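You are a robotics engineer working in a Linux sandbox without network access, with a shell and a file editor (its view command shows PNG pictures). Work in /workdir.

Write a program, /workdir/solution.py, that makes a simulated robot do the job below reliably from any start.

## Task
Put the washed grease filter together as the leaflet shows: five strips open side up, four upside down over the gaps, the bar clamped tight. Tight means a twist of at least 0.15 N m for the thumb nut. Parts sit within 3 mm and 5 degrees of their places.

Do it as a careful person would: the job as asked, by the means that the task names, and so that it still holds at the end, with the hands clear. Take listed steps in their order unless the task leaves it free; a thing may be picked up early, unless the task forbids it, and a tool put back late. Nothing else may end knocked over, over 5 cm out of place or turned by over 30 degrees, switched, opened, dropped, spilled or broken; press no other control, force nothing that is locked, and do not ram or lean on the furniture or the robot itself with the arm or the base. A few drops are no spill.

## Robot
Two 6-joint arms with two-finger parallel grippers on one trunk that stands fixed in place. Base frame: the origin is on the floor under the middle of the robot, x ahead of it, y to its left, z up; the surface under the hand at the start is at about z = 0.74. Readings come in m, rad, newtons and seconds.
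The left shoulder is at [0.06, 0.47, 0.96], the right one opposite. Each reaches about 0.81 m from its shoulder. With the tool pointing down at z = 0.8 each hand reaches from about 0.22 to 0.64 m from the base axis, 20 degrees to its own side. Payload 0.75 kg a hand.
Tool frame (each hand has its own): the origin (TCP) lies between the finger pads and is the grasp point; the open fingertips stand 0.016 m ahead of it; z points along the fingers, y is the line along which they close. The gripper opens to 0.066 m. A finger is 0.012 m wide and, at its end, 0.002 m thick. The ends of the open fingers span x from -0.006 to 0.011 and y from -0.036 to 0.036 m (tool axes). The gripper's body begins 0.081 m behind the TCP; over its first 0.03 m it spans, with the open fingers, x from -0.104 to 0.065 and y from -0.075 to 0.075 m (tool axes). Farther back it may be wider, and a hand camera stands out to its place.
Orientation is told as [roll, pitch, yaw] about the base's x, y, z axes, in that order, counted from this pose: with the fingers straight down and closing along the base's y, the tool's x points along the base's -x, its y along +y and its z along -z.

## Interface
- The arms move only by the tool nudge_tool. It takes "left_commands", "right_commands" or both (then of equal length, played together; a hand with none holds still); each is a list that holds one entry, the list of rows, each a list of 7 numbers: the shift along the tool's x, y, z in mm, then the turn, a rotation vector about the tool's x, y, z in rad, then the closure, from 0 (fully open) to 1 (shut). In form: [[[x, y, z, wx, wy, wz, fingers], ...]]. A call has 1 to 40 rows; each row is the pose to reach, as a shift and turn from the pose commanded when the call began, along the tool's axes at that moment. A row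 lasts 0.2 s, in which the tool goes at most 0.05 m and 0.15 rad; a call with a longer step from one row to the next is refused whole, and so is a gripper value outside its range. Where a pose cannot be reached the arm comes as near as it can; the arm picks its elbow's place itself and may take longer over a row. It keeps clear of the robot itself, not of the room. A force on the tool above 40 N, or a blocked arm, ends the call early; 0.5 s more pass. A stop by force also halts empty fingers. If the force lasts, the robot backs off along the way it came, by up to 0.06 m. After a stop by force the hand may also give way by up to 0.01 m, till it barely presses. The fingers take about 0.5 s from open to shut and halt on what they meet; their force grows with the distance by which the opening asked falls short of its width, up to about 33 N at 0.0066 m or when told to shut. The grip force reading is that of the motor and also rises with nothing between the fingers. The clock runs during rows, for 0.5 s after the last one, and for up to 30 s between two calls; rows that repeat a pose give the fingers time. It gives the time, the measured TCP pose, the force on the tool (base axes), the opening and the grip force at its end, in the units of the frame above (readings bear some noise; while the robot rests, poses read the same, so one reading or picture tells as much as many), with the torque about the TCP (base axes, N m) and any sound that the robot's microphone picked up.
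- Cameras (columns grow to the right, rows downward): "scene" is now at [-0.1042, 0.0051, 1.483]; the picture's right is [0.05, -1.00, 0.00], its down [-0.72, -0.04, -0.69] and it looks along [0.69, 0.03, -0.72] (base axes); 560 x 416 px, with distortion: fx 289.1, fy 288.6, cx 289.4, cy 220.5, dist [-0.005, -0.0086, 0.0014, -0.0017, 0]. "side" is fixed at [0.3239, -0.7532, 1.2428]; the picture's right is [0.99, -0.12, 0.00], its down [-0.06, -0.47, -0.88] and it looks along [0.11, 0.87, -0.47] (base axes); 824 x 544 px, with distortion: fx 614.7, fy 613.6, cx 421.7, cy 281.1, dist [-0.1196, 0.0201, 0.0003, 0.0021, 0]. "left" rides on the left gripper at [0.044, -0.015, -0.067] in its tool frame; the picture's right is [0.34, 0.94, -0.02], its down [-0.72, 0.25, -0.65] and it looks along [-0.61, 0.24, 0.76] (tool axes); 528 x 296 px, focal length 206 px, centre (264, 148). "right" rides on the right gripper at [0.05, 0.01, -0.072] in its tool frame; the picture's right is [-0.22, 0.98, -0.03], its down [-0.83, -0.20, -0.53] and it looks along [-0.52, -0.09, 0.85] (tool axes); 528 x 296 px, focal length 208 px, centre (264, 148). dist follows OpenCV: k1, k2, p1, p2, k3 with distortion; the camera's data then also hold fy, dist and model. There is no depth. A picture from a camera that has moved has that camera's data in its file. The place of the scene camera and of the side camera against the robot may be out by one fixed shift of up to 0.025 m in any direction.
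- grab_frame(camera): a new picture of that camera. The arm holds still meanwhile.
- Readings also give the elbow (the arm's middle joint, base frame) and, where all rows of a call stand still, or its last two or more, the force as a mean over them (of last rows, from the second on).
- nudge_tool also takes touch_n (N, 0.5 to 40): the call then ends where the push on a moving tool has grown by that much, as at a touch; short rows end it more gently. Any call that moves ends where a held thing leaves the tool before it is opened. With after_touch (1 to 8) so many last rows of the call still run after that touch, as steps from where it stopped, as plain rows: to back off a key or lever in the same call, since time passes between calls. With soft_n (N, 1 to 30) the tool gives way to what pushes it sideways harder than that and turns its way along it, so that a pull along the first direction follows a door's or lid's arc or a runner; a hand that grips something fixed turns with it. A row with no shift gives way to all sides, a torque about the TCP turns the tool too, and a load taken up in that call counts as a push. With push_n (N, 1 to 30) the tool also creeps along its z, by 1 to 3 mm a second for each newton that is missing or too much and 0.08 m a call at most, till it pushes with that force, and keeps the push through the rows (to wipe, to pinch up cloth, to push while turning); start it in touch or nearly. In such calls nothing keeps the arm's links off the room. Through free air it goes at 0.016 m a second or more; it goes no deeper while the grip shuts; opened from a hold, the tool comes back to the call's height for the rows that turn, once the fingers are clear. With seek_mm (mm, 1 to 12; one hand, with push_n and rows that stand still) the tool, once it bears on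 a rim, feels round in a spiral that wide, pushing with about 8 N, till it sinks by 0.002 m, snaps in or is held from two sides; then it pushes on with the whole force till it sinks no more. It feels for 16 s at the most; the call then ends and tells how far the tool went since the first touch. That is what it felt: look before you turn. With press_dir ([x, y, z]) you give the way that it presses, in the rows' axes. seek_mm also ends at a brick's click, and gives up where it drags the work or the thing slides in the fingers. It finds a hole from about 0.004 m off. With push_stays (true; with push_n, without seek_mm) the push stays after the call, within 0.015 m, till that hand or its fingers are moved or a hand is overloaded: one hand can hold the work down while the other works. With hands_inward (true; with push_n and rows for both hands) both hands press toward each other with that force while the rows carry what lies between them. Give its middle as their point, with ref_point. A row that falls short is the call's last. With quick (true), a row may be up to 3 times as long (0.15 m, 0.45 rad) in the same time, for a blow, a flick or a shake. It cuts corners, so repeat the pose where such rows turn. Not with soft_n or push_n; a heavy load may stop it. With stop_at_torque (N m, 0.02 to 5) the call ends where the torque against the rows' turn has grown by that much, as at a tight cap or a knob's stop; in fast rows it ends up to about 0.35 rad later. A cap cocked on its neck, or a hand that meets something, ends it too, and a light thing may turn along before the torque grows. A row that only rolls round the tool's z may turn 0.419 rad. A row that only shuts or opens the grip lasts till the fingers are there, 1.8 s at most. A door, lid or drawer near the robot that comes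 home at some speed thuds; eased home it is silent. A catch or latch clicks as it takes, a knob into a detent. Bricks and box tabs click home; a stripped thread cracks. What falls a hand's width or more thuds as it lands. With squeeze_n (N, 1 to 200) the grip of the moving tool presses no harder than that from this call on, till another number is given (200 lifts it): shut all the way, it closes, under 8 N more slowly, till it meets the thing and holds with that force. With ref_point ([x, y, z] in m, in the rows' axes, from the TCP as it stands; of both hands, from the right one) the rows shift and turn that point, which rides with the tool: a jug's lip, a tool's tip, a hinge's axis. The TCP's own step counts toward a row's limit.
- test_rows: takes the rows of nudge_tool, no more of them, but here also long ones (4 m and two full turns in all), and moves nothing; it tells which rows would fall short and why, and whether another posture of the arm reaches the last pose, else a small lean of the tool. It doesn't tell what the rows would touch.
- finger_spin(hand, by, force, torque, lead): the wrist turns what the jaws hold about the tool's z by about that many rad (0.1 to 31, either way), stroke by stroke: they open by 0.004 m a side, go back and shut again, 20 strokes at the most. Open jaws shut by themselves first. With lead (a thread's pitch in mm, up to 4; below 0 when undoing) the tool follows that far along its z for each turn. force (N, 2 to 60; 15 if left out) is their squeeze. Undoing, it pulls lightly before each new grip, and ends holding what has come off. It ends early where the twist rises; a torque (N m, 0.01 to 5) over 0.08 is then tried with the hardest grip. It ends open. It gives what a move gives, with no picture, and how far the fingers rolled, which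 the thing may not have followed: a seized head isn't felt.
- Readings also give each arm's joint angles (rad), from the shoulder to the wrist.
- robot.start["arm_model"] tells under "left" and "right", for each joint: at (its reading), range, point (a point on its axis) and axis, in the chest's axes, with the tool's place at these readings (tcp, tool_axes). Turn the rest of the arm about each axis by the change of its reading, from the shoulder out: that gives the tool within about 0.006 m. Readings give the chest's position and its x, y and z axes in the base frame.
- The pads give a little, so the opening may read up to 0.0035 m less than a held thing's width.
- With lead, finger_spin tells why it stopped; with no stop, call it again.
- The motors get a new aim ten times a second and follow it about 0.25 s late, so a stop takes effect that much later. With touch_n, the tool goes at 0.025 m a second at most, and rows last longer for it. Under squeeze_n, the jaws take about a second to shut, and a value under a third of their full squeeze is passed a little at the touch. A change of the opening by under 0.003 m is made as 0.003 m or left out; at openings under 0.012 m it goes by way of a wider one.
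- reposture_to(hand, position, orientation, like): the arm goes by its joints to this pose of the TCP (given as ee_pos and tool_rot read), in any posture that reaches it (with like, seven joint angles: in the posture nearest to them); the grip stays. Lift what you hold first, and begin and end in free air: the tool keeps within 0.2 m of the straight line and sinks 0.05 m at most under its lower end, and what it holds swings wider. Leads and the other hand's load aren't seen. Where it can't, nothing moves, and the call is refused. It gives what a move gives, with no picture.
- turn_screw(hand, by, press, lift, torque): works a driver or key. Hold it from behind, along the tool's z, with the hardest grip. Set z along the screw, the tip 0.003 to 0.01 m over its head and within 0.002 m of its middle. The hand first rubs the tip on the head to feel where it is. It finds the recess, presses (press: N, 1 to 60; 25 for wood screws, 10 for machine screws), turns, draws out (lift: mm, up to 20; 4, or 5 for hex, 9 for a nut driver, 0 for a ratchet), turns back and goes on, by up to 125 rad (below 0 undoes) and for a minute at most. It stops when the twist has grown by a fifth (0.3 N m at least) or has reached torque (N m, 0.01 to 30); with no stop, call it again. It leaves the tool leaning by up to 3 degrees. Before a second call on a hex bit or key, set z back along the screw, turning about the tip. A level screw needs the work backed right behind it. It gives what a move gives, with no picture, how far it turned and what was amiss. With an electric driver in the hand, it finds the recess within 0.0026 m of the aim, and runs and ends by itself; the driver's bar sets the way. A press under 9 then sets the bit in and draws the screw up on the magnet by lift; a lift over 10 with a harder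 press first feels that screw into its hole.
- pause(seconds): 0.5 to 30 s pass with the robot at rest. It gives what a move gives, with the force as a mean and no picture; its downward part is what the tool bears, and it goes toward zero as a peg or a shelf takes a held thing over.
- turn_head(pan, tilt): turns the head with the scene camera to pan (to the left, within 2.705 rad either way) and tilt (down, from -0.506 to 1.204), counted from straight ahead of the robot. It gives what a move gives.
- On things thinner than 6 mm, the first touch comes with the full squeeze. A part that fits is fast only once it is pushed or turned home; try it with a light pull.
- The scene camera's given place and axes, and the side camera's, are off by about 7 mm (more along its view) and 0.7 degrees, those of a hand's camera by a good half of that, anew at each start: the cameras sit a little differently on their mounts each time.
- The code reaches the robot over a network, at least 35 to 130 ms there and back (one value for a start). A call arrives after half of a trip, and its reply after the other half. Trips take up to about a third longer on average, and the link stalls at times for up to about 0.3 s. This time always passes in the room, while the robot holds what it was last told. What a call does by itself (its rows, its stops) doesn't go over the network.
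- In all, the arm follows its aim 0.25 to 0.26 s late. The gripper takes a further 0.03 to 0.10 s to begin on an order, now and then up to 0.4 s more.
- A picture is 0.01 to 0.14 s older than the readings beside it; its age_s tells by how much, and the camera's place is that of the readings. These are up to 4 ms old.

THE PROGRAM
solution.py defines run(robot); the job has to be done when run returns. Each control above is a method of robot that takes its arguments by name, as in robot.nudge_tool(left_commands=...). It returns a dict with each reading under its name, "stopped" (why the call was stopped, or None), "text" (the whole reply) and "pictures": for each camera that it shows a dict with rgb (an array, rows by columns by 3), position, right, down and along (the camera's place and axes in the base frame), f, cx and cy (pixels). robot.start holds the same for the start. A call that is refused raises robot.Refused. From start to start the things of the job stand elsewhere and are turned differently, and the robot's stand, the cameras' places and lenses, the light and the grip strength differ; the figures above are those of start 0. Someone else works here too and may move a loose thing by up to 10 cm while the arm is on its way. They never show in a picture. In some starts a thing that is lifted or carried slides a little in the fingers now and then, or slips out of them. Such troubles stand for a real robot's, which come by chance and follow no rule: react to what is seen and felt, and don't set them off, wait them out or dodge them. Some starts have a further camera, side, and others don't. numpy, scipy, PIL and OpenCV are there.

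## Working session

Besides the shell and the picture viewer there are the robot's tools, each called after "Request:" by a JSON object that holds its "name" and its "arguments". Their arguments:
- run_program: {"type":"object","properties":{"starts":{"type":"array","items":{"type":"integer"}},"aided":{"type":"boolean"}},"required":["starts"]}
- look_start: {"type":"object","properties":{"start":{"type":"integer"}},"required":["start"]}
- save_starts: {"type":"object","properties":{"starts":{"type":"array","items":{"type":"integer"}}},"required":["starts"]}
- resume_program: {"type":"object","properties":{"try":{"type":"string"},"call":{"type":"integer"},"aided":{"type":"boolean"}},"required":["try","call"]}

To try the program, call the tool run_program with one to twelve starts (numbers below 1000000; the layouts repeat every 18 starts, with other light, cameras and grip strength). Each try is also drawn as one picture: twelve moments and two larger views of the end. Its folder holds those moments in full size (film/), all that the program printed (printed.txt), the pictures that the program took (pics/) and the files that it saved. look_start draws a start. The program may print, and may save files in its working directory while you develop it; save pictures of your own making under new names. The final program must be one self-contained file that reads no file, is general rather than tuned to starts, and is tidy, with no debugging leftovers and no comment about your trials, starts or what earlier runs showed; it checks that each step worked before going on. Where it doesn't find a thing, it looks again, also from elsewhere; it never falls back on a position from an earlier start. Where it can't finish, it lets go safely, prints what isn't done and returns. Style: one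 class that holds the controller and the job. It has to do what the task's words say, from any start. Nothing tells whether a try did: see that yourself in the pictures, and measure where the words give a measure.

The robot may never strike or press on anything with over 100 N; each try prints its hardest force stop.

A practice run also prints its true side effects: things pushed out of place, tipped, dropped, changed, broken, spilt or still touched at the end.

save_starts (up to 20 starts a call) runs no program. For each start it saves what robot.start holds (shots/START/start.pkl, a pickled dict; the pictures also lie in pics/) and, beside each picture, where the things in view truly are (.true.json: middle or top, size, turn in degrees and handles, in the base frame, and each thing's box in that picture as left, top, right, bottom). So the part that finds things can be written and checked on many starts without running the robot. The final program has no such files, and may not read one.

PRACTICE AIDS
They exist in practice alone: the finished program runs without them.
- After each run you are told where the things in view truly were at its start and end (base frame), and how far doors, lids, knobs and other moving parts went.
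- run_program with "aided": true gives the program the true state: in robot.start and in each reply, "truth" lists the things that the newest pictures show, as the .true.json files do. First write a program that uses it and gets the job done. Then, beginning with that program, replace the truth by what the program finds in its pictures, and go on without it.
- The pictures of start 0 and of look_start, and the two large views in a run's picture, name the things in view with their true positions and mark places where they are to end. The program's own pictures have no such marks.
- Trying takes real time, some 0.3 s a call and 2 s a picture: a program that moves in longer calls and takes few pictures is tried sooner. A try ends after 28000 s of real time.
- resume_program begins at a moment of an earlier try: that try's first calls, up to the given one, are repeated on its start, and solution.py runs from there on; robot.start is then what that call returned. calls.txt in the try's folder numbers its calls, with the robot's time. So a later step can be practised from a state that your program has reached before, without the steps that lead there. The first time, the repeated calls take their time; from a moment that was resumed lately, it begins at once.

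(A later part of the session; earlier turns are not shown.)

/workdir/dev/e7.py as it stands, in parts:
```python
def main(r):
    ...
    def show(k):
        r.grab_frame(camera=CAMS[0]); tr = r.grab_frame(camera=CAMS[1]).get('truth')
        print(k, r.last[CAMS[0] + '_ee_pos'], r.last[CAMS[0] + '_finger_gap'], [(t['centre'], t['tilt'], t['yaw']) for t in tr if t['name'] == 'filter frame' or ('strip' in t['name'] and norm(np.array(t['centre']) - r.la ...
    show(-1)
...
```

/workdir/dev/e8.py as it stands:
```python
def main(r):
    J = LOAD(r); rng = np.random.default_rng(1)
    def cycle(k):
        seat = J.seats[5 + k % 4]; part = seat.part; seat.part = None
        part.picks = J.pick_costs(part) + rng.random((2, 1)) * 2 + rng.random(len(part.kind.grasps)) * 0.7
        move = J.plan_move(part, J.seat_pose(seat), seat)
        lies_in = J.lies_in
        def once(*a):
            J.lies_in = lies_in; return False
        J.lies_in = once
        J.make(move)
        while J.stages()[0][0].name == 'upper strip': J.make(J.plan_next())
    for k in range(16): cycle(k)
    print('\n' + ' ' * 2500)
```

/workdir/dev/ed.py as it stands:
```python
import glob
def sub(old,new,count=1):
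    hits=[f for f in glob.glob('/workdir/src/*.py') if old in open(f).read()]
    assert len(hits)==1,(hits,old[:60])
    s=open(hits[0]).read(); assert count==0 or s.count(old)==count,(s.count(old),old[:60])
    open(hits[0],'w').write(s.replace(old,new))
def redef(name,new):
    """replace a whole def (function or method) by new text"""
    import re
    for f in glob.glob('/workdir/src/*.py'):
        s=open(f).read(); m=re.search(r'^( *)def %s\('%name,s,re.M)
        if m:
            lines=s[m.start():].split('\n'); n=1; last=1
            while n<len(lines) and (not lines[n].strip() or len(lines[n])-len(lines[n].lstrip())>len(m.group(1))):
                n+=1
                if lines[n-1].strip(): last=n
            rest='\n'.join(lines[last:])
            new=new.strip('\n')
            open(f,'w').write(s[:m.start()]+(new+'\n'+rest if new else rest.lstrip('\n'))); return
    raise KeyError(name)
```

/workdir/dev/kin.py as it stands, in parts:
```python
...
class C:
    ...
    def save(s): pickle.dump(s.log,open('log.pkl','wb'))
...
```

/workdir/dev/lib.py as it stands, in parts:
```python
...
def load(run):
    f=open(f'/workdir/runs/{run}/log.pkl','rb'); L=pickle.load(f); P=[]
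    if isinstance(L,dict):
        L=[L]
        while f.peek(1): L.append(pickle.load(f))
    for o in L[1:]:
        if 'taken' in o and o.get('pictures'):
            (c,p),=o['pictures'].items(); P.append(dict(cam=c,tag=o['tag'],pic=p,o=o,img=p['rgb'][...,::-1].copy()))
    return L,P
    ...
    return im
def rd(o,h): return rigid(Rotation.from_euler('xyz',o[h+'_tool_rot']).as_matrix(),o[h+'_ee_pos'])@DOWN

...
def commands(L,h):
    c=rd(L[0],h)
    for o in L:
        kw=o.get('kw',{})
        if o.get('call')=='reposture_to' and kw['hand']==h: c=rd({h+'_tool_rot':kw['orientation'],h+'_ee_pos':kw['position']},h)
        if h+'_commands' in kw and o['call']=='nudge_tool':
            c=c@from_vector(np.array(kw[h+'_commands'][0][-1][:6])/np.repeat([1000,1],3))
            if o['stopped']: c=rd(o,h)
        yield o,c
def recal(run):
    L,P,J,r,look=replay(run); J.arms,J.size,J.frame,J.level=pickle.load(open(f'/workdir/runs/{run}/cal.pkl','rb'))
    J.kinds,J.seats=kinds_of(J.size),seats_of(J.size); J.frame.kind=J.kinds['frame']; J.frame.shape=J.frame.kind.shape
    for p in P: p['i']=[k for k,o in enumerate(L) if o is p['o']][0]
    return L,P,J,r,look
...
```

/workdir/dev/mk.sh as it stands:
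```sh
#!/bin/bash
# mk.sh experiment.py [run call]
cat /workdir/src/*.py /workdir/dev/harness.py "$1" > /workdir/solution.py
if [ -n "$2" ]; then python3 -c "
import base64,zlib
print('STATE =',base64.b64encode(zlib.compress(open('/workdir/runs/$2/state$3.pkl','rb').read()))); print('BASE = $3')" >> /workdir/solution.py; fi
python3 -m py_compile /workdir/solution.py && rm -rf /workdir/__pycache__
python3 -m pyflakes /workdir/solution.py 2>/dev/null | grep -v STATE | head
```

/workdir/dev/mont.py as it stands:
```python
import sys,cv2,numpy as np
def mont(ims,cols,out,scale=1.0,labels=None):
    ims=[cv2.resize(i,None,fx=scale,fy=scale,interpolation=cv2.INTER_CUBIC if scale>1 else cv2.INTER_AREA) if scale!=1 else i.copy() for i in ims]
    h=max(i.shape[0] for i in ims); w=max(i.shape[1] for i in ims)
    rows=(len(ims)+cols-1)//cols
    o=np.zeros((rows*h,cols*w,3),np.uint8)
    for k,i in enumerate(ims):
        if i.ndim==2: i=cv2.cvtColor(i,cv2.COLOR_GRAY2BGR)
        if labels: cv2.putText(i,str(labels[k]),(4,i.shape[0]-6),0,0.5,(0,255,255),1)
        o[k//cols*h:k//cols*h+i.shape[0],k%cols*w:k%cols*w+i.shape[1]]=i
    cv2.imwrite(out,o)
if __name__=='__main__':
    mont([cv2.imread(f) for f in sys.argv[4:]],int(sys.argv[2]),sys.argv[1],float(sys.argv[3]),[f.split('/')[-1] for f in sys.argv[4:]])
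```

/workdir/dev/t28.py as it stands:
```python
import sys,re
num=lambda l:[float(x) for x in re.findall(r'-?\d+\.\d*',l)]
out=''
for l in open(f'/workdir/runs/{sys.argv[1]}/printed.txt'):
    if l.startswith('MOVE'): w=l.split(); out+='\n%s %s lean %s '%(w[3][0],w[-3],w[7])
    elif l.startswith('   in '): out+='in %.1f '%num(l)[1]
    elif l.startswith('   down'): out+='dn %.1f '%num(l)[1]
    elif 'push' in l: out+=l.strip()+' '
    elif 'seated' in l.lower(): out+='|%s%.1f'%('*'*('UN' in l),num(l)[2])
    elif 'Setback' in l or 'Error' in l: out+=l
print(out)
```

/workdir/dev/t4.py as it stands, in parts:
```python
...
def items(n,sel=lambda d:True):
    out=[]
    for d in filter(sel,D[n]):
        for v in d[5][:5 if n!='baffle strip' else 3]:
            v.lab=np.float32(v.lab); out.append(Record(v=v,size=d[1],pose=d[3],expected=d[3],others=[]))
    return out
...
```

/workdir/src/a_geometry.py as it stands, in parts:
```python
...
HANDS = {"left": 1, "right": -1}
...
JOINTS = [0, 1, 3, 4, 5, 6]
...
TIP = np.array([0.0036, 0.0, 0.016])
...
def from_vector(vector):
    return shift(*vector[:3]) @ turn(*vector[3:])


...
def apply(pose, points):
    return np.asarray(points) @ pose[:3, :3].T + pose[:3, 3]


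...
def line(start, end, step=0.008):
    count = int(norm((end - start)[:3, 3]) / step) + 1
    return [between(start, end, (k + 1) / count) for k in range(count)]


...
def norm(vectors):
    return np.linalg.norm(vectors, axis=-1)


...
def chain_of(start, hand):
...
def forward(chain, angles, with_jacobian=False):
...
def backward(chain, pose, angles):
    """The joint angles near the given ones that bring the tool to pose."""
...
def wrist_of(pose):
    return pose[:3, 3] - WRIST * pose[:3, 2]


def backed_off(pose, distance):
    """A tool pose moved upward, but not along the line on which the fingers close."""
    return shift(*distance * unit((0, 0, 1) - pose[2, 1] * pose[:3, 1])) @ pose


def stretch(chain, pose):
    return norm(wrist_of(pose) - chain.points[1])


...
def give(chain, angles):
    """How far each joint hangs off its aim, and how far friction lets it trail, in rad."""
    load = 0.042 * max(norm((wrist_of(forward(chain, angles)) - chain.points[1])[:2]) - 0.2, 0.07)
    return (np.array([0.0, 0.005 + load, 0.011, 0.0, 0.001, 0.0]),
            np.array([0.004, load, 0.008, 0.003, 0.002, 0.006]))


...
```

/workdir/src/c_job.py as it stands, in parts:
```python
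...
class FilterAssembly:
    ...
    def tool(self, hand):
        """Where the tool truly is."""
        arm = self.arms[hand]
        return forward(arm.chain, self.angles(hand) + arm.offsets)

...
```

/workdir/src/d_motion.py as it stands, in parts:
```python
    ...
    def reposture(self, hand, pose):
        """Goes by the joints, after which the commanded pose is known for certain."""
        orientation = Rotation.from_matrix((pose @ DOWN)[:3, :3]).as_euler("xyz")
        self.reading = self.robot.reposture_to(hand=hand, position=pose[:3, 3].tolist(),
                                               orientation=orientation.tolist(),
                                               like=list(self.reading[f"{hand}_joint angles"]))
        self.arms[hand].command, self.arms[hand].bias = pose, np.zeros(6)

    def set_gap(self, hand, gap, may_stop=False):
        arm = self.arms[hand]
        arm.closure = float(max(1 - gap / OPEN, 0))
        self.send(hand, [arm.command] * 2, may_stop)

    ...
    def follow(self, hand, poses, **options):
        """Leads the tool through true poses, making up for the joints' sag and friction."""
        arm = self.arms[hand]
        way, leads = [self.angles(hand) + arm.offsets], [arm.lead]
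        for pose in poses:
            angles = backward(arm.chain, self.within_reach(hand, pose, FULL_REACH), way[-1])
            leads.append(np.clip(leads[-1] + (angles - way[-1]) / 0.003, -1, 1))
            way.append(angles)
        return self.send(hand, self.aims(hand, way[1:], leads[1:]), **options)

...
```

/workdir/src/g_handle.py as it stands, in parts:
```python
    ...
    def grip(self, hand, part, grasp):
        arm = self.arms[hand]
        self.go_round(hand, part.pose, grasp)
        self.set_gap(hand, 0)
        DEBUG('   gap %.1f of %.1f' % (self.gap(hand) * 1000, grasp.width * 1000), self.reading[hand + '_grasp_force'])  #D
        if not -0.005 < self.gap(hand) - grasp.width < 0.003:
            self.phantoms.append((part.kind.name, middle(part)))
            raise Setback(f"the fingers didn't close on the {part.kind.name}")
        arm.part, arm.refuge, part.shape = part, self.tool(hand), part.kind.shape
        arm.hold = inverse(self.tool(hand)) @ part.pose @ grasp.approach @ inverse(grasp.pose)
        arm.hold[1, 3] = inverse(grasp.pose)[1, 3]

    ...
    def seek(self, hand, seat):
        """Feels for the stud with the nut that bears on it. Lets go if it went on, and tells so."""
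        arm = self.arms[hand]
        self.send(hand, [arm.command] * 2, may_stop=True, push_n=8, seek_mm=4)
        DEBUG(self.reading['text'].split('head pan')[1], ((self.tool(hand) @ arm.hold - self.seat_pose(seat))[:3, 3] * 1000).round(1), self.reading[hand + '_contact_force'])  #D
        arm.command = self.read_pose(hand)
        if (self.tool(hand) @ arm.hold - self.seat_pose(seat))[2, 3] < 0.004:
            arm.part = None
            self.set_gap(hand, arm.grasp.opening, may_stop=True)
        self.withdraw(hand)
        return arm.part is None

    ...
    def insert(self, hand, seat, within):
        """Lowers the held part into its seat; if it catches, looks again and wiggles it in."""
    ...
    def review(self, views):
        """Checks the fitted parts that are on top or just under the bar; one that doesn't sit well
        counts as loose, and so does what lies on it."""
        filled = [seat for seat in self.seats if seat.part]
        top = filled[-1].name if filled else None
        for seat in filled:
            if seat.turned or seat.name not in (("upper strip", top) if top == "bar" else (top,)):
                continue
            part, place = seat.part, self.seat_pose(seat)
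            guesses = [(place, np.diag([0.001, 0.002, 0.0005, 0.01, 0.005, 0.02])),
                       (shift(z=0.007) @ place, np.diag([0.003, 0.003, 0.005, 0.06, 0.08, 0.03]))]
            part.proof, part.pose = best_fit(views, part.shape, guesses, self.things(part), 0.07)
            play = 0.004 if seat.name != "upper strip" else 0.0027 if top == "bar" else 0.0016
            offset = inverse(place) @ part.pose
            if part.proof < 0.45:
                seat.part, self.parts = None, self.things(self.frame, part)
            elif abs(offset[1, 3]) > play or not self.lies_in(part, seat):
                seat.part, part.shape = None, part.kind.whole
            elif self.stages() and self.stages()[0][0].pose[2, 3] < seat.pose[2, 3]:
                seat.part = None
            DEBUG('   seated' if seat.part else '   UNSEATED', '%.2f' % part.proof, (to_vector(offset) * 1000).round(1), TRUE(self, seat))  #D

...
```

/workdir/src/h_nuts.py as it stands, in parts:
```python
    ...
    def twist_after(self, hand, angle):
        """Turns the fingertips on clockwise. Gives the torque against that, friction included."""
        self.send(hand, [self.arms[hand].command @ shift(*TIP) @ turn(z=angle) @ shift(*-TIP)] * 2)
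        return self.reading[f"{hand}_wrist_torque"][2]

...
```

```bash
cd /workdir/dev; export OMP_NUM_THREADS=1; cat > t29.py <<'E'
from lib import *
# per start and hand: friction band and sag per joint, from calls whose last command change per joint was large
def one(run):
    f=open(f'/workdir/runs/{run}/log.pkl','rb'); L=[pickle.load(f)]
    while f.peek(1):
        o=pickle.load(f); o.pop('pictures',None); L.append(o)
    out={}
    for h in HANDS:
        ch=chain_of(L[0],h); rows=[]; prev=None
        for k,(o,c) in enumerate(commands(L,h)):
            if o.get('call')=='nudge_tool' and h+'_commands' in o['kw'] and not o['stopped'] and len(o['kw'])==1:
                q=backward(ch,rd(o,h),np.array(o[h+'_joint angles'])[JOINTS])
                R=np.array(o['kw'][h+'_commands'][0]); qs=[]; g=q
                for r_ in R[::-1]:
                    g=backward(ch,prev@from_vector(r_[:6]/np.repeat([1000,1],3)),g); qs.append(g)
                rows.append(dict(k=k,q=q,qc=np.array(qs[::-1]),F=o[h+'_contact_force'],T=o[h+'_wrist_torque'],gap=o[h+'_finger_gap'],cl=R[-1,6]))
            prev=c
        out[h]=(ch,rows)
    return out
from multiprocessing import Pool
runs=[os.path.basename(d) for d in sorted(glob.glob('/workdir/runs/032_*'))]
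pickle.dump(dict(zip(runs,Pool(2).map(one,runs))),open('/tmp/joints.pkl','wb'))
E
time python3 t29.py; python3 - <<'E'
from lib import *
D=pickle.load(open('/tmp/joints.pkl','rb'))
for run,d in D.items():
  for h,(ch,rows) in d.items():
    q=np.array([r['q'] for r in rows]); e=np.array([r['q']-r['qc'][-1] for r in rows]); n=np.array([len(r['qc']) for r in rows])
    mono=np.array([np.sign(np.diff(r['qc'][-4:],axis=0)).sum(0)/3*(abs(r['qc'][-1]-r['qc'][-4:][0])>0.03) for r in rows])
    G=np.array([give(ch,x) for x in q]); s=''
    for j in range(6):
        m=(abs(mono[:,j])==1)&(n>=4)
        A=np.c_[np.ones(m.sum()),-mono[m,j]*G[m,1,j]]; y=e[m,j]-G[m,0,j]; c=np.linalg.lstsq(A,y,rcond=None)[0]
        s+=' | %3d %+.0f x%.1f s%.0f'%(m.sum(),c[0]*1000,c[1],(y-A@c).std()*1000)
    print(run[9:].ljust(3),h[0],s)
E
```

```text
100 l  |  13 -1 x2.2 s7 |  58 +1 x1.2 s6 |  22 -2 x1.5 s5 |   9 -2 x1.2 s2 |  79 -1 x1.7 s5 |  28 +1 x1.3 s3
100 r  |  15 -0 x1.0 s2 |  20 +3 x0.9 s6 |  18 -1 x1.1 s5 |   8 -2 x1.0 s3 |  44 -1 x0.5 s6 |  32 +1 x1.1 s4
110 l  |  11 +1 x0.8 s4 |  37 +2 x1.0 s5 |  25 +0 x1.3 s8 |  11 -1 x1.1 s2 |  61 +0 x0.8 s5 |  33 +1 x1.2 s3
110 r  |  18 +1 x1.1 s4 |  37 +4 x1.2 s5 |  17 -0 x1.3 s7 |  19 -2 x1.2 s4 |  53 -2 x1.2 s6 |  38 +1 x1.0 s4
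16  l  |   6 +1 x1.9 s5 |  29 -0 x1.0 s4 |  14 +0 x1.3 s6 |   8 -3 x1.1 s1 |  56 +1 x0.8 s5 |  27 -0 x1.2 s3
16  r  |   8 +1 x1.4 s3 |  18 +2 x1.3 s3 |  13 +3 x1.6 s7 |  12 -2 x1.9 s2 |  53 -0 x0.6 s6 |  31 +1 x0.9 s3
17  l  |  10 -3 x0.4 s6 |  42 +5 x1.2 s5 |  26 -3 x1.6 s9 |  24 -0 x1.1 s4 |  44 -1 x1.2 s6 |  19 -0 x1.0 s5
17  r  |  14 -2 x1.3 s4 |  60 +3 x1.1 s6 |  30 +0 x1.1 s7 |  18 -2 x1.4 s3 |  67 -1 x0.6 s5 |  26 -1 x1.4 s4
39  l  |  12 -1 x2.2 s8 |  32 +4 x1.1 s3 |  25 -3 x1.1 s5 |  10 +0 x0.5 s2 |  57 +1 x0.8 s5 |  33 -1 x1.1 s3
39  r  |  11 +2 x1.2 s3 |  19 +2 x1.1 s6 |  18 +1 x1.0 s6 |  11 +0 x0.8 s4 |  47 +0 x1.0 s5 |  31 -0 x1.5 s3
40  l  |  13 -2 x2.3 s9 |  43 +1 x1.1 s6 |  21 -5 x1.1 s3 |  11 -2 x1.2 s3 |  68 +1 x0.9 s6 |  33 -1 x1.2 s4
40  r  |   8 +2 x1.8 s4 |  15 +3 x1.2 s2 |  13 +1 x1.1 s10 |   9 -1 x1.4 s3 |  51 -1 x0.3 s6 |  29 +2 x1.0 s3
41  l  |  10 +1 x0.8 s3 |  31 +6 x1.2 s3 |  18 -1 x1.3 s7 |  21 -0 x1.0 s2 |  50 -1 x1.1 s5 |  37 -0 x0.9 s3
41  r  |   5 +1 x0.9 s2 |  22 +3 x1.0 s3 |   6 -0 x1.5 s2 |   4 -1 x1.3 s2 |  48 -0 x1.1 s7 |  23 +2 x1.3 s4
42  l  |  11 +1 x1.1 s2 |  35 +4 x1.1 s4 |  26 +1 x1.7 s20 |  13 -2 x1.3 s3 |  57 +0 x1.5 s10 |  37 +1 x1.2 s3
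42  r  |  10 +1 x1.0 s2 |  25 +3 x1.1 s4 |  11 +1 x1.5 s4 |  11 -3 x1.0 s3 |  52 +1 x0.6 s4 |  30 +0 x1.2 s4
43  l  |   8 -2 x0.5 s6 |  41 +0 x0.8 s5 |  17 -3 x1.3 s4 |  10 +1 x1.5 s4 |  61 -1 x1.2 s5 |  29 -1 x0.6 s4
43  r  |   6 +1 x0.4 s2 |  18 +3 x1.2 s5 |   9 -4 x1.7 s9 |   8 -2 x1.1 s3 |  43 -1 x1.5 s6 |  25 +1 x0.8 s4
44  l  |   4 +1 x1.3 s1 |  37 +2 x1.1 s4 |  18 -1 x1.5 s6 |  11 +1 x0.2 s2 |  65 -1 x1.5 s5 |  27 +1 x1.3 s4
44  r  |   9 +3 x1.6 s5 |  12 +2 x1.2 s3 |   9 +1 x1.7 s4 |   7 -2 x1.1 s2 |  49 -4 x2.8 s20 |  28 +1 x1.1 s3
45  l  |  13 +2 x2.0 s8 |  25 -3 x0.9 s6 |  26 +8 x0.3 s11 |   6 -1 x1.0 s1 |  71 -6 x0.5 s9 |  34 +2 x0.9 s3
45  r  |   6 +2 x1.1 s2 |  15 +5 x1.1 s4 |   6 +6 x1.7 s8 |   7 -0 x0.5 s4 |  45 -0 x0.8 s5 |  27 +0 x1.0 s4
47  l  |  16 +1 x1.0 s3 |  43 +4 x1.1 s3 |  28 +2 x0.9 s7 |  23 -2 x0.9 s3 |  50 -3 x2.6 s16 |  21 +1 x0.9 s4
47  r  |  10 +1 x0.8 s3 |  12 +4 x1.2 s3 |   8 -0 x1.1 s5 |   8 -2 x1.1 s2 |  15 -1 x1.4 s4 |  14 +0 x1.2 s4
real	0m23.677s
user	0m42.344s
sys	0m1.023s
```

```bash
cd /workdir; python3 - <<'E'
import sys; sys.path.insert(0,'dev')
from ed import *
sub("(angles - way[-1]) / 0.003, -1, 1)","(angles - way[-1]) / 0.001, -1, 1)")
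sub("np.array([0.004, load, 0.008, 0.003, 0.002, 0.006])","np.array([0.004, load, 0.009, 0.003, 0.002, 0.006])")
sub("0.0027 if top == \"bar\" else 0.0016","0.0027 if top == \"bar\" else 0.002")
E
cat >> dev/e8.py <<'E'
def _let_go(self, hand):
    arm = self.arms[hand]
    arm.part = None; a = apply(self.tool(hand), TIP)
    self.set_gap(hand, arm.grasp.opening - 0.001); b = apply(self.tool(hand), TIP)
    way = line(self.tool(hand), backed_off(self.tool(hand), 0.035), 0.005)
    self.follow(hand, way[:1]); c = apply(self.tool(hand), TIP)
    self.follow(hand, way[1:3]); d = apply(self.tool(hand), TIP)
    self.follow(hand, way[3:]); e = apply(self.tool(hand), TIP)
    print('   lift', ' '.join('%.1f/%.0f' % tuple((x - y)[1:] * 1000) for x, y in ((b, a), (c, b), (d, b), (e, b))))
    arm.closure = 0.0
FilterAssembly.let_go = _let_go
E
sed -i "s/elif 'push' in l/elif 'push' in l or 'lift' in l/" dev/t28.py; bash dev/mk.sh dev/e8.py 032_start44 520
```

```text
(no output)
```

Request:
{"name": "resume_program", "arguments": {"try": "032_start44", "call": 520, "aided": true}}

```text
start 44: the program ran to its end; ended at 1833 s after 688 calls; force stops 0; side effects: none; picture: runs/035_start44/film.png
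truly, at the start (base frame, m): filter frame middle [0.463, 0.013, 0.778], turned -84.0 degrees; baffle strip middle [0.444, 0.187, 0.764], turned 89.0 degrees; baffle strip middle [0.445, 0.241, 0.764], turned 96.0 degrees; baffle strip middle [0.446, 0.298, 0.764], turned 105.0 degrees; baffle strip middle [0.415, 0.355, 0.764], turned 96.0 degrees; baffle strip middle [0.392, 0.449, 0.76], turned 58.0 degrees; baffle strip middle [0.481, -0.16, 0.764], turned 101.0 degrees; baffle strip middle [0.48, -0.212, 0.764], turned 101.0 degrees; baffle strip middle [0.518, -0.257, 0.764], turned 94.0 degrees; baffle strip middle [0.517, -0.316, 0.764], turned 97.0 degrees; clamp bar middle [0.319, -0.009, 0.769], turned -86.0 degrees; thumb nut middle [0.283, 0.27, 0.764], turned -48.0 degrees; thumb nut middle [0.49, -0.409, 0.753], turned -174.0 degrees; filter parts board middle [0.442, 0.016, 0.751], turned -84.0 degrees; leaflet middle [0.757, -0.018, 0.878], turned -88.0 degrees
truly, at the end (base frame, m): filter frame middle [0.444, -0.083, 0.778], turned -81.0 degrees; baffle strip middle [0.437, -0.039, 0.767], turned 99.0 degrees; baffle strip middle [0.444, -0.084, 0.767], turned 99.0 degrees; baffle strip middle [0.43, 0.003, 0.767], turned 99.0 degrees; baffle strip middle [0.452, -0.127, 0.767], turned 99.0 degrees; baffle strip middle [0.458, -0.17, 0.767], turned -81.0 degrees; baffle strip middle [0.455, -0.15, 0.775], turned 99.0 degrees; baffle strip middle [0.448, -0.103, 0.775], turned 99.0 degrees; baffle strip middle [0.44, -0.061, 0.775], turned 100.0 degrees; baffle strip middle [0.434, -0.017, 0.775], turned 99.0 degrees; clamp bar middle [0.319, -0.009, 0.769], turned -86.0 degrees; thumb nut middle [0.283, 0.27, 0.764], turned -48.0 degrees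; thumb nut middle [0.49, -0.409, 0.753], turned -174.0 degrees; filter parts board middle [0.442, 0.016, 0.751], turned -84.0 degrees; leaflet middle [0.757, -0.018, 0.878], turned -88.0 degrees
                                                                                                                                                                                                                                                                                                                                                                                                                                                                                                                                                                                                                                                                                                                                                                                                                                                                                                                                                                                                                                                                                                                                                                                                                                                                                                                                                                                                                                                                                                                                                                                                                                                                                                                                                                                                                                                                                                                                                                                                                                                                                                                                                                                                                                                                                            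                                                                                                                                                                                                                                                          
calls 689 rss 174 real 920 cpu 43 robot 1832
```

```bash
cd /workdir; python3 dev/t28.py 035_start44
```

```text
r -66 lean 0.00 dn 0.2 in 1.9 in 2.5 lift -0.8/-1 0.9/5 0.6/14 1.3/33 |*-2.3|-0.4|0.9|0.9
r -66 lean 0.00 dn 0.7 push aside -2.2 miss -0.4 gap 28.1 of 28.1 lift -0.2/-1 -0.1/4 1.0/15 0.9/36 |-0.0|-0.4|1.0|1.0
r -22 lean 0.00 dn 0.3 in 3.8 in 3.7 in 3.1 in 3.5 in 4.7 in 0.5 in 1.6 lift 0.5/-0 1.4/8 0.9/19 -1.6/36 |0.0|-1.9|0.9|1.0
r 22 lean 0.00 dn 0.6 in 2.5 in 2.5 lift -0.5/-1 0.9/6 1.2/19 1.7/38 |-0.0|-1.8|*-2.2|0.7
r 22 lean 0.00 dn 0.7 push aside -2.5 miss -0.9 gap 28.1 of 28.1 lift 0.9/-0 1.7/6 2.5/17 1.9/34 |0.1|-1.8|0.3|0.8
r 66 lean 0.00 dn -0.9 in 2.4 in 1.9 lift 1.3/1 2.8/9 3.3/21 2.1/43 |-0.5|-1.8|0.6|-1.1
r -66 lean 0.00 dn 0.0 in 2.6 in 2.5 lift 0.8/0 0.1/3 0.3/15 0.4/35 |*-2.4|-2.0|-0.2|-1.0
r -66 lean 0.00 dn 0.7 push aside -1.7 miss -0.2 gap 28.1 of 28.1 lift 0.0/-0 0.4/4 0.1/15 1.4/34 |0.2|-2.0|-0.3|-1.0
r -22 lean -0.16 dn 0.5 in 1.8 in 0.8 lift -1.4/-4 0.7/5 2.0/15 2.0/36 |0.3|0.1|-0.2|-0.8
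r 22 lean 0.00 dn 0.7 in 3.4 in 1.9 in 3.0 lift -1.9/0 0.6/7 1.5/19 1.7/37 |0.3|-0.2|*-2.1|-1.0
r 22 lean 0.00 dn 1.4 push aside -2.0 miss -0.9 gap 28.1 of 28.1 lift -1.1/-1 0.8/7 1.3/17 2.0/39 |0.3|-0.4|-0.5|-1.1
r 66 lean -0.16 dn -0.4 in 1.8 in 1.9 in 2.7 lift 0.4/1 1.3/7 1.4/18 1.3/36 |-0.4|-0.5|-0.5|*-2.0
r 66 lean -0.16 dn -2.6 push aside -1.7 miss 2.9 gap 34.0 of 28.1 lift 0.3/1 1.6/10 1.2/20 2.5/40 |-0.4|-0.4|-0.5|0.0
r -66 lean 0.00 dn 1.5 in 1.2 in 1.3 lift 0.6/-1 1.1/5 -0.0/15 -0.3/35 |-1.4|-0.6|-0.4|0.5
r -22 lean -0.16 dn 0.2 in 1.4 in 1.4 lift -1.4/-0 1.9/4 2.0/16 2.6/36 |-1.1|-0.2|-0.3|0.8
r 22 lean 0.00 dn 0.1 in 2.6 in 2.8 lift -0.3/-0 1.3/7 1.1/18 2.2/39 |-1.5|-0.7|*-2.3|0.4
r 22 lean 0.00 dn -0.8 push aside -2.2 miss 1.3 gap 31.1 of 28.1 lift -1.6/-1 0.9/7 1.2/16 2.0/36 |-1.3|-0.7|0.9|0.2
r 66 lean 0.00 dn -0.9 in 1.8 in 2.5 lift 0.7/-0 3.6/12 2.8/20 2.3/40 |-1.6|-0.9|0.8|-1.8
r -66 lean 0.00 dn 1.7 in 0.9 in 2.0 lift 0.3/-0 0.3/4 1.1/16 -1.2/34 |-1.6|-0.9|0.8|-1.5
r -22 lean 0.00 dn 0.2 in -1.0 in -2.1 lift -0.4/-0 0.5/7 2.1/17 -0.3/36 |1.5|*2.8|0.9|-1.1
r -22 lean 0.00 dn 1.8 push aside 3.0 miss -1.3 gap 31.1 of 28.1 lift -0.7/-1 1.5/6 1.3/16 1.6/37 |1.5|-0.7|1.1|-1.0
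r 22 lean 0.00 dn 0.2 in 0.2 in 1.7 lift -1.2/0 1.6/8 -0.8/18 0.1/37 |1.2|-1.7|-1.2|-1.4
r 66 lean -0.16 dn 0.0 in 1.7 in 1.2 lift 0.7/-1 2.0/8 1.4/20 1.0/40 |1.4|-1.5|-1.1|-1.1
```

```bash
cd /workdir/dev; export OMP_NUM_THREADS=1; cat > t30.py <<'E'
from lib import *
D=pickle.load(open('/tmp/joints.pkl','rb')); X=[]
for i,(run,d) in enumerate(D.items()):
  for h,(ch,rows) in d.items():
    for a,r in zip(rows,rows[1:]):
        qc=np.r_[a['qc'][-1:],r['qc']]; P=forward(ch,r['q']); rad=norm((wrist_of(P)-ch.points[1])[:2]); sag,band=give(ch,r['q'])
        settle=len(qc) in(4,5,6) and any(abs(qc[k]-qc[k+1]).max()<1e-4 for k in range(1,len(qc)-2)) and abs(qc[-1]-qc[-2]).max()>0.005
        for j in range(6):
            q=a['q'][j]; mv=0
            for c in qc[1:,j]:
                n=np.clip(q,c+sag[j]-band[j]*1.5,c+sag[j]+band[j]*1.5); mv=n-q; q=n
            if abs(mv)>1e-5 or (settle and j in(1,2)):
                s=np.sign(qc[-1,j]-qc[-2,j]); X.append((i,HANDS[h],j,rad,s,r['q'][j]-qc[-1,j]-sag[j],band[j],settle,abs(mv),stretch(ch,P)))
X=np.array(X); np.save('/tmp/X.npy',X)
for j in range(6):
    for name,k in (('settle',X[:,7]==1),('slow',(X[:,7]==0)&(X[:,8]<0.008)),('fast',(X[:,7]==0)&(X[:,8]>=0.008))):
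        s=''
        for lo,hi in((0,0.3),(0.3,0.4),(0.4,0.48),(0.48,0.54),(0.54,0.62)):
            m=(X[:,2]==j)&k&(X[:,3]>lo)&(X[:,3]<=hi); p=X[m&(X[:,4]>0),5]*1000; n=X[m&(X[:,4]<0),5]*1000
            f=lambda v:'%+5.1f(%3.1f)'%(np.median(v),1.48*np.median(abs(v-np.median(v)))) if len(v)>5 else ' '*10
            s+=' |%s %s b%2.0f'%(f(p),f(n),X[m,6].mean()*1000 if m.any() else 0)
        print(j,name.ljust(6),s)
E
python3 t30.py
```

```text
0 settle  |                      b 4 | -6.0(2.4)            b 4 | -6.3(1.8)            b 4 | -6.3(2.0)            b 4 | -6.0(1.7)            b 4
0 slow    | +6.0(5.1)            b 4 | -5.4(2.5)  +5.5(2.7) b 4 | -6.0(2.8)  +4.9(1.4) b 4 | -5.8(1.4)  +4.9(1.2) b 4 | -6.6(1.4)  +5.3(1.9) b 4
0 fast    |            +5.5(4.0) b 4 | -4.0(1.4)  +4.9(6.1) b 4 | -4.2(2.8)  +4.9(4.2) b 4 | -4.4(3.8)  +5.5(2.3) b 4 | -3.0(3.1)  +4.5(2.0) b 4
1 settle  | -3.0(2.6)            b 3 | -5.9(2.5)            b 7 | -7.8(2.9)            b10 | -9.3(3.7)            b13 |-10.7(5.5)            b15
1 slow    |                      b 3 | -1.1(10.7)            b 7 |-17.4(2.3) +15.2(2.3) b11 |-17.5(3.6) +17.4(3.2) b13 |-18.4(8.4) +18.8(4.6) b15
1 fast    | -5.7(2.6)  +7.0(6.5) b 3 | -7.7(2.8) +15.2(4.0) b 7 | -8.7(2.7) +17.7(2.8) b10 | -9.5(2.8) +18.8(2.4) b13 |-11.4(4.5) +21.6(3.0) b15
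2 settle  |-13.3(2.5)            b 9 |-11.8(3.3)            b 9 |-10.0(4.4)            b 9 | -8.6(6.1)            b 9 | -6.0(10.9)            b 9
2 slow    |-11.9(2.7)  +6.4(3.6) b 9 |-10.8(3.3)  +4.9(6.7) b 9 |-13.6(4.0)  +4.2(5.5) b 9 |-13.4(4.0)  +4.0(3.6) b 9 |-11.4(6.8)  +7.6(9.0) b 9
2 fast    |-14.3(4.7)  +8.5(3.4) b 9 |-13.7(3.1)  +7.5(6.4) b 9 |-12.0(3.7) +10.1(5.8) b 9 |-11.5(5.6)  +6.6(6.6) b 9 |-12.9(7.0) +10.1(8.2) b 9
3 settle  | -3.3(2.7)            b 3 | -3.6(3.0)  +3.5(5.3) b 3 | -3.4(2.8)  +2.3(2.9) b 3 | -2.8(2.4)  +2.9(3.0) b 3 | -3.1(2.4)  +3.2(2.8) b 3
3 slow    | -3.3(2.3)  +0.6(2.1) b 3 | -2.8(4.0)  +0.5(4.2) b 3 | -4.5(2.2)  +1.6(3.9) b 3 | -4.1(2.0)  +2.2(2.7) b 3 | -4.1(2.3)  +3.5(2.3) b 3
3 fast    |            +2.4(2.1) b 3 | -2.4(7.0)  +1.5(1.5) b 3 | -5.6(2.7)  +2.8(2.9) b 3 | -6.0(3.5)  +2.0(1.6) b 3 | -3.5(2.9)  +1.9(2.9) b 3
4 settle  |            +0.2(3.6) b 2 |            +1.1(3.7) b 2 |            -0.0(4.0) b 2 |            -0.7(4.9) b 2 |            -0.7(6.8) b 2
4 slow    | -2.7(3.4)            b 2 |            -1.5(1.9) b 2 | -1.1(3.6)  +9.3(3.9) b 2 | -1.1(3.7)  +6.9(4.1) b 2 | -3.7(8.3)  +5.1(5.2) b 2
4 fast    | -3.7(3.2)  +2.1(3.7) b 2 | -1.8(4.4)  +1.2(4.5) b 2 | -3.2(4.7)  +1.7(4.8) b 2 | -2.0(4.0)  +1.8(4.9) b 2 | -2.3(6.1)  +1.1(6.9) b 2
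5 settle  |                      b 6 | -6.4(5.0)            b 6 | -5.6(2.6)  +5.7(3.1) b 6 | -6.4(3.6)  +7.4(2.6) b 6 | -4.8(3.5)  +8.4(3.9) b 6
5 slow    | +4.3(6.0)  +8.3(6.1) b 6 | -6.3(4.5)  +5.6(3.4) b 6 | -5.4(5.6)  +6.4(3.6) b 6 | -5.8(4.0)  +5.8(3.2) b 6 | -5.8(3.3)  +6.1(3.6) b 6
5 fast    | -7.0(7.7)  +8.4(5.2) b 6 | -5.3(6.0)  +5.0(3.5) b 6 | -8.9(4.1)  +8.7(4.1) b 6 |-10.0(4.1)  +8.9(3.0) b 6 | -9.0(3.4) +10.2(3.4) b 6
```

```bash
cd /workdir/dev; export OMP_NUM_THREADS=1; cat > t31.py <<'E'
from lib import *
D=pickle.load(open('/tmp/joints.pkl','rb')); C=[]
for i,(run,d) in enumerate(D.items()):
  for h,(ch,rows) in d.items():
    for a,r in zip(rows,rows[1:]):
        qc=np.r_[a['qc'][-1:],r['qc']]; P=forward(ch,r['q']); w=wrist_of(P)-ch.points[1]
        settle=len(qc) in(4,5,6) and any(abs(qc[k]-qc[k+1]).max()<1e-4 for k in range(1,len(qc)-2)) and abs(qc[-1]-qc[-2]).max()>0.005
        if abs(qc[-1]-qc[-2]).max()<1e-4 or abs(qc[-1,5]-qc[0,5])>0.2 and len(qc)<5: continue
        C.append(dict(i=i,h=h,qc=qc,q0=a['q'],q=r['q'],rad=norm(w[:2]),settle=settle,shut=r['cl']>0.99,z=P[2,3],sag=give(ch,r['q'])[0]))
f=lambda v:'%+5.1f(%3.1f)%4d'%(np.median(v),1.48*np.median(abs(v-np.median(v))),len(v)) if len(v)>5 else ' '*14
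for j in (0,1,2,4):
  for lo,hi in((0.2,0.42),(0.42,0.62)):
    for sg in(1,-1):
        s=''
        for a,b in((0.0005,0.003),(0.003,0.006),(0.006,0.012),(0.012,0.025),(0.025,1)):
            v=np.array([c['q'][j]-c['qc'][-1,j]-c['sag'][j] for c in C if not c['settle'] and not c['shut'] and lo<c['rad']<hi and a<sg*(c['qc'][-1,j]-c['qc'][-2,j])<b and sg*(c['q'][j]-c['q0'][j])>0.003 and sg*(c['qc'][-1,j]-c['qc'][-6:,j]).min()*1>=-1e9 and (sg*(c['qc'][-1,j]-c['qc'][-8:,j])>=0).all()])*1000
            s+=' |'+f(v)
        print(j,lo,'%+d'%sg,s)
print('by start, joint 0 / joint 1 up / joint 1 down')
for i in range(12):
  s=''
  for h in HANDS:
    for j,sg in((0,1),(0,-1),(1,-1),(1,1)):
        v=np.array([c['q'][j]-c['qc'][-1,j]-c['sag'][j] for c in C if c['i']==i and c['h']==h and not c['settle'] and not c['shut'] and c['rad']>(0.42 if j else 0) and sg*(c['q'][j]-c['q0'][j])>0.003 and (sg*(c['qc'][-1,j]-c['qc'][-8:,j])>=0).all()])*1000
        s+='|'+f(v)
  print(s)
E
python3 t31.py
```

```text
0 0.2 +1  |               |               |               |               |              
0 0.2 -1  |               |               |               |               | +5.5(4.2)  57
0 0.42 +1  | -4.8(1.2)  10 |-10.4(7.6)   6 | -4.3(2.4)  11 | -3.6(3.1)  25 |              
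0 0.42 -1  | +5.4(2.2)  12 | +5.4(0.9)   8 | +4.6(2.6)  16 | +3.8(2.6)  16 | +4.7(0.4)   8
1 0.2 +1  |               |               | -7.8(1.8)  26 | -7.3(3.1) 144 | -8.6(2.9)  11
1 0.2 -1  |               |               |+14.8(5.3)  13 | +8.6(7.2)  21 | +8.0(7.3)  41
1 0.42 +1  | -8.7(7.3)  20 |-13.8(5.9)  50 | -9.7(3.6) 490 | -9.7(3.0) 184 |-11.7(3.4)  31
1 0.42 -1  |+15.9(2.9) 129 |+18.8(3.9) 103 |+19.6(3.8) 264 |+18.7(5.4)  12 |+18.9(2.3)  33
2 0.2 +1  |-10.1(3.2)  57 |-10.4(2.4)  33 |-11.1(6.1)  10 |-10.8(6.8)  11 |-12.0(3.9)   9
2 0.2 -1  |               | +3.7(3.4)  12 | +2.4(6.7)   9 | +3.1(1.1)   7 |              
2 0.42 +1  | -7.9(5.8) 278 | -8.2(6.5) 255 | -7.8(7.4)  57 | -7.1(6.8)   7 |-11.7(4.9)  28
2 0.42 -1  | +2.6(6.4)  70 | +3.9(5.0) 228 | +6.7(8.6) 108 | +8.6(5.2)  19 |+12.5(5.7)  39
4 0.2 +1  |               |               | +0.7(1.1)  11 | -2.2(3.7)  42 | -4.5(2.7)  28
4 0.2 -1  |               |               | -1.6(4.4)  20 | +1.2(4.2) 109 | +3.2(3.8)  22
4 0.42 +1  | -0.7(3.6) 113 |               | -0.7(4.8) 201 | -2.6(4.7) 191 | -3.7(4.7)  25
4 0.42 -1  | -2.1(3.0)  42 | +2.8(4.7)   8 | +1.2(5.5) 357 | +1.0(5.4) 323 | +3.7(3.4)  29
by start, joint 0 / joint 1 up / joint 1 down
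| -3.4(3.0)   9| +4.3(1.7)  16|+15.1(3.5)  31| -9.7(2.6)  26| -5.3(0.9)  12| +3.8(3.2)   8|+18.0(3.2)  23| -9.9(5.7)  36
|              | +5.3(1.1)  15|+19.8(4.1)  37| -7.8(2.9)  43| -4.5(1.1)  16| +4.9(1.5)  12|+18.7(6.2)  29| -9.7(2.9)  45
|              | +4.0(1.0)  10|+18.7(3.1)  32|-10.3(2.6)  25| -4.4(0.9)  16| +6.1(3.3)   7|+19.6(3.2)  32| -9.9(3.8)  34
| -4.1(3.3)  13| +1.5(1.6)   8|+19.3(1.9)   9|-10.1(2.4)  22| -3.9(2.3)   6| +2.9(2.8)  13|+19.5(6.4)  12|-10.4(3.2)  29
|              | +3.5(0.9)  12|+18.7(3.3)  27| -9.4(4.6)  40| -5.5(0.7)  12| +6.8(2.1)   7|+15.5(3.1)  30|-11.3(2.7)  31
|              | +3.7(1.1)  13|+18.7(2.8)  30|-10.2(3.6)  31| -4.3(1.6)  11|              |+16.9(2.5)  34| -9.9(2.6)  33
|              | +5.8(1.0)  13|+19.2(3.8)  33| -9.1(2.4)  37| -4.0(1.6)  16|              |+16.2(1.9)  31| -7.4(2.1)  29
|              |              |+17.7(4.8)  39|-10.2(5.1)  37| -2.4(0.7)  10| +4.1(3.8)   6|+19.2(2.6)  34| -7.7(2.0)  39
| -3.5(1.0)   7| +4.3(0.7)  11|+15.6(2.7)  34| -9.6(4.3)  22| -3.4(0.7)   9|              |+12.6(3.4)  23|-12.7(5.4)  28
|              | +4.8(0.8)  13|+16.2(6.2)  33|-12.0(5.5)  36| -6.7(1.6)  12|              |+17.0(2.6)  33| -9.6(2.3)  37
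|              | +8.6(1.1)  14| +6.3(4.8)  30|-17.5(8.2)  46| -4.9(0.8)  15|              |+17.1(2.0)  33| -9.3(2.4)  37
| -3.8(1.3)  10| +5.6(1.8)  12|+19.4(3.4)  15|-10.8(2.6)  32|              | +5.8(1.6)   9|              |-10.8(2.6)   7
```

```bash
cd /workdir/dev; export OMP_NUM_THREADS=1; cat > t32.py <<'E'
from lib import *
run,a,b=sys.argv[1],int(sys.argv[2]),int(sys.argv[3]); h=sys.argv[4]
L,P=load(run); arms=pickle.load(open(f'/workdir/runs/{run}/cal.pkl','rb'))[0]; arm=arms[h]; ch=arm.chain
c=pickle.load(open('/workdir/runs/'+sys.argv[5],'rb'))['arms'][h].command
for k,o in enumerate(L):
    kw=o.get('kw',{})
    if o.get('call')=='reposture_to' and kw['hand']==h: c=rd({h+'_tool_rot':kw['orientation'],h+'_ee_pos':kw['position']},h)
    if h+'_commands' in kw:
        R=np.array(kw[h+'_commands'][0]); cs=[c@from_vector(r[:6]/np.repeat([1000,1],3)) for r in R]; c=cs[-1]
        if a<=k<=b:
            q=backward(ch,rd(o,h),np.array(o[h+'_joint angles'])[JOINTS]); qc=backward(ch,c,q); T=forward(ch,q+arm.offsets)
            print(k,len(R),'tip',(apply(T,TIP)*1000).round(1),'q',(q*1000).round(),'q-qc',((q-qc)*1000).round(),'F',o[h+'_contact_force'],'gap %.1f'%(o[h+'_finger_gap']*1000))
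            if str(k) in sys.argv[6:]: print((np.array([backward(ch,x,q) for x in cs])*1000).round().T)
E
python3 t32.py 035_start44 8 24 right 032_start44/state520.pkl 19 20 21;  python3 t32.py 035_start44 68 95 right 032_start44/state520.pkl
```

```text
8 3 tip [ 450.1 -151.6  790.6] q [  677.   688.  1393.    21.  1046. -2612.] q-qc [-5.  2.  6. -6. -1.  0.] F [0.8, -0.5, 2.2] gap 35.9
9 4 tip [ 450.1 -151.   770.5] q [  678.   726.  1398.    23.  1005. -2620.] q-qc [-5.  6.  2. -4.  1.  4.] F [0.6, 0.4, 3.2] gap 35.9
10 2 tip [ 450.  -151.1  770.2] q [  678.   726.  1399.    23.  1004. -2619.] q-qc [-5.  6.  3. -4. -0.  5.] F [2.1, 1.5, 2.5] gap 27.0
11 12 tip [ 449.6 -148.9  843.7] q [  681.   611.  1341.    26.  1175. -2616.] q-qc [-5. 35. 18. -2. -6. -8.] F [1.3, 0.0, -6.0] gap 27.0
14 7 tip [ 447.8 -150.   793. ] q [  681.   683.  1394.    27.  1052. -2614.] q-qc [-5.  6.  9.  0. -5. -6.] F [-0.1, -0.8, 2.0] gap 27.0
16 3 tip [ 456.3 -149.3  794. ] q [  684.   671.  1416.    -9.   993. -2601.] q-qc [ -8.   7.   2.   0.   2. -13.] F [0.9, -0.6, 1.8] gap 27.0
17 3 tip [ 455.3 -148.5  791.9] q [  688.   675.  1416.   -14.   991. -2590.] q-qc [-5. 11.  1. -3. -1. -7.] F [-1.2, -2.1, 1.2] gap 27.0
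18 3 tip [ 455.4 -148.5  794.1] q [  688.   671.  1414.   -14.   997. -2588.] q-qc [-4.  9. -1. -4.  2. -3.] F [0.9, -0.3, 1.6] gap 27.0
19 11 tip [ 450.  -147.8  773.6] q [  690.   705.  1429.     1.   961. -2602.] q-qc [ 6.  8. 21. -1. -9. -0.] F [-7.2, -4.2, 1.8] gap 27.0
[[  686.   686.   686.   695.   698.   700.   693.   689.   688.   686.   685.]
 [  668.   674.   680.   649.   644.   639.   672.   681.   690.   693.   697.]
 [ 1417.  1419.  1420.  1433.  1445.  1456.  1433.  1427.  1421.  1415.  1408.]
 [  -10.   -11.   -12.   -13.   -14.   -16.    -7.    -3.     2.     2.     2.]
 [  987.   979.   972.   965.   959.   953.   959.   961.   964.   967.   970.]
 [-2596. -2594. -2591. -2580. -2577. -2574. -2590. -2594. -2598. -2600. -2602.]]
20 2 tip [ 450.4 -147.2  770.5] q [  680.   738.  1374.    31.  1023. -2625.] q-qc [ 7.  3. 18. -2. -2.  5.] F [-7.3, -4.1, 2.6] gap 27.0
[[  679.   673.]
 [  716.   736.]
 [ 1382.  1356.]
 [   18.    34.]
 [  997.  1025.]
 [-2616. -2630.]]
21 2 tip [ 449.8 -147.9  769.9] q [  680.   739.  1375.    31.  1025. -2625.] q-qc [ 7.  3. 20. -3. -0.  5.] F [-3.7, -2.1, -0.3] gap 39.2
[[  673.   673.]
 [  736.   736.]
 [ 1356.  1356.]
 [   34.    34.]
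 [ 1025.  1025.]
 [-2630. -2630.]]
22 1 tip [ 451.4 -147.1  774.7] q [  679.   735.  1364.    30.  1039. -2625.] q-qc [ 1. 39. 10. -2.  1.  3.] F [0.4, -0.9, -4.7] gap 39.2
23 2 tip [ 450.5 -147.3  784.2] q [  680.   718.  1361.    30.  1063. -2626.] q-qc [ 0. 40. 11. -2.  2.  2.] F [1.4, 0.0, -4.8] gap 39.2
24 4 tip [ 450.  -146.6  803.4] q [  680.   684.  1353.    35.  1102. -2622.] q-qc [ 1. 39. 15.  3. -4. -1.] F [0.0, 0.3, -3.8] gap 39.2
68 3 tip [ 436.3 -106.6  793.9] q [ 732.  808. 1154.   77. 1220.  560.] q-qc [-4.  4. 11. -3. -6.  8.] F [0.4, 0.4, 2.4] gap 27.0
69 3 tip [ 436.2 -106.5  793.1] q [ 732.  813. 1147.   76. 1227.  561.] q-qc [-3.  8.  4. -3.  1.  9.] F [1.3, 0.4, 1.1] gap 27.0
70 11 tip [ 441.8 -102.7  776.1] q [ 736.  848. 1139.   63. 1180.  566.] q-qc [  0.  39. -12.   1.  11.   1.] F [8.2, 7.7, -0.7] gap 27.0
71 2 tip [ 442.2 -102.7  775.6] q [ 745.  814. 1207.   38. 1099.  584.] q-qc [-2. 24. -7.  6. 15. -4.] F [5.6, 5.4, 4.8] gap 27.0
72 11 tip [ 443.5 -104.2  843.3] q [ 746.  725. 1133.   25. 1272.  592.] q-qc [ 1. 38. 17.  2. -7. -6.] F [0.3, 2.1, -4.0] gap 27.0
75 7 tip [ 441.3 -106.5  791.8] q [ 746.  788. 1197.   24. 1151.  596.] q-qc [ 5.  5. 14. -3. -6. -3.] F [0.1, 0.3, 2.3] gap 27.0
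77 3 tip [ 436.8 -108.7  791.1] q [ 727.  798. 1182.   80. 1189.  552.] q-qc [ -8.   5.  16.  -0. -10.   5.] F [1.1, 0.4, 1.8] gap 27.0
78 3 tip [ 436.5 -107.5  793. ] q [ 730.  801. 1171.   77. 1202.  555.] q-qc [-8.  6.  9. -2.  1.  5.] F [1.4, 0.0, 2.0] gap 27.0
79 20 tip [ 443.3 -102.3  775.9] q [ 734.  843. 1149.   66. 1161.  558.] q-qc [-1. 36. -4.  4.  9. -3.] F [9.5, 7.3, -2.5] gap 27.0
80 1 tip [ 442.1 -103.2  776.5] q [ 734.  832. 1169.   66. 1147.  560.] q-qc [-3. 30.  5.  3.  0. -3.] F [9.4, 7.7, -1.7] gap 27.0
81 2 tip [ 443.1 -102.7  775.4] q [ 745.  803. 1228.   35. 1070.  582.] q-qc [-3. 20.  2.  4.  8. -4.] F [6.0, 6.1, 4.4] gap 27.0
82 11 tip [ 443.  -104.2  848. ] q [ 748.  717. 1132.   21. 1280.  594.] q-qc [ 2. 29. 24. -0. -4. -3.] F [-1.2, -0.8, -2.6] gap 27.0
85 7 tip [ 443.1 -104.4  795.1] q [ 748.  790. 1181.   21. 1162.  593.] q-qc [ 5.  6.  5. -6. -1.  8.] F [-0.7, 0.9, 3.2] gap 27.0
87 4 tip [ 447.9 -106.3  791.4] q [ 753.  738. 1298.  -19. 1008.  606.] q-qc [-10.   6.  14.   1.  -8. -15.] F [-2.0, -1.1, 1.0] gap 27.0
88 3 tip [ 448.4 -106.2  790. ] q [ 753.  741. 1296.  -23. 1005.  615.] q-qc [-11.   9.  13.  -2. -10. -12.] F [0.5, -0.2, 1.9] gap 27.0
89 3 tip [ 448.2 -105.1  793.1] q [ 754.  740. 1288.  -18. 1018.  613.] q-qc [-12.   9.   4.   2.   2. -14.] F [1.7, 0.7, 0.7] gap 27.0
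90 3 tip [ 447.7 -104.9  793. ] q [ 755.  737. 1294.  -21. 1011.  621.] q-qc [-11.   7.   7.   0.  -2.  -7.] F [0.3, -1.3, 1.4] gap 27.0
91 20 tip [ 442.9 -101.2  777.2] q [ 764.  765. 1297.  -12.  986.  620.] q-qc [ 5.  3. 18. -4. -3.  9.] F [-6.9, -5.7, 4.6] gap 27.0
92 1 tip [ 442.9 -101.1  777. ] q [ 763.  767. 1295.  -11.  989.  618.] q-qc [ 6.  2. 19. -3. -2.  8.] F [-6.3, -6.8, 3.8] gap 27.0
93 11 tip [ 443.2 -103.2  845.5] q [ 748.  721. 1133.   25. 1272.  588.] q-qc [  3.  32.  30.  -1. -14.   3.] F [0.5, 1.2, -4.4] gap 27.0
```

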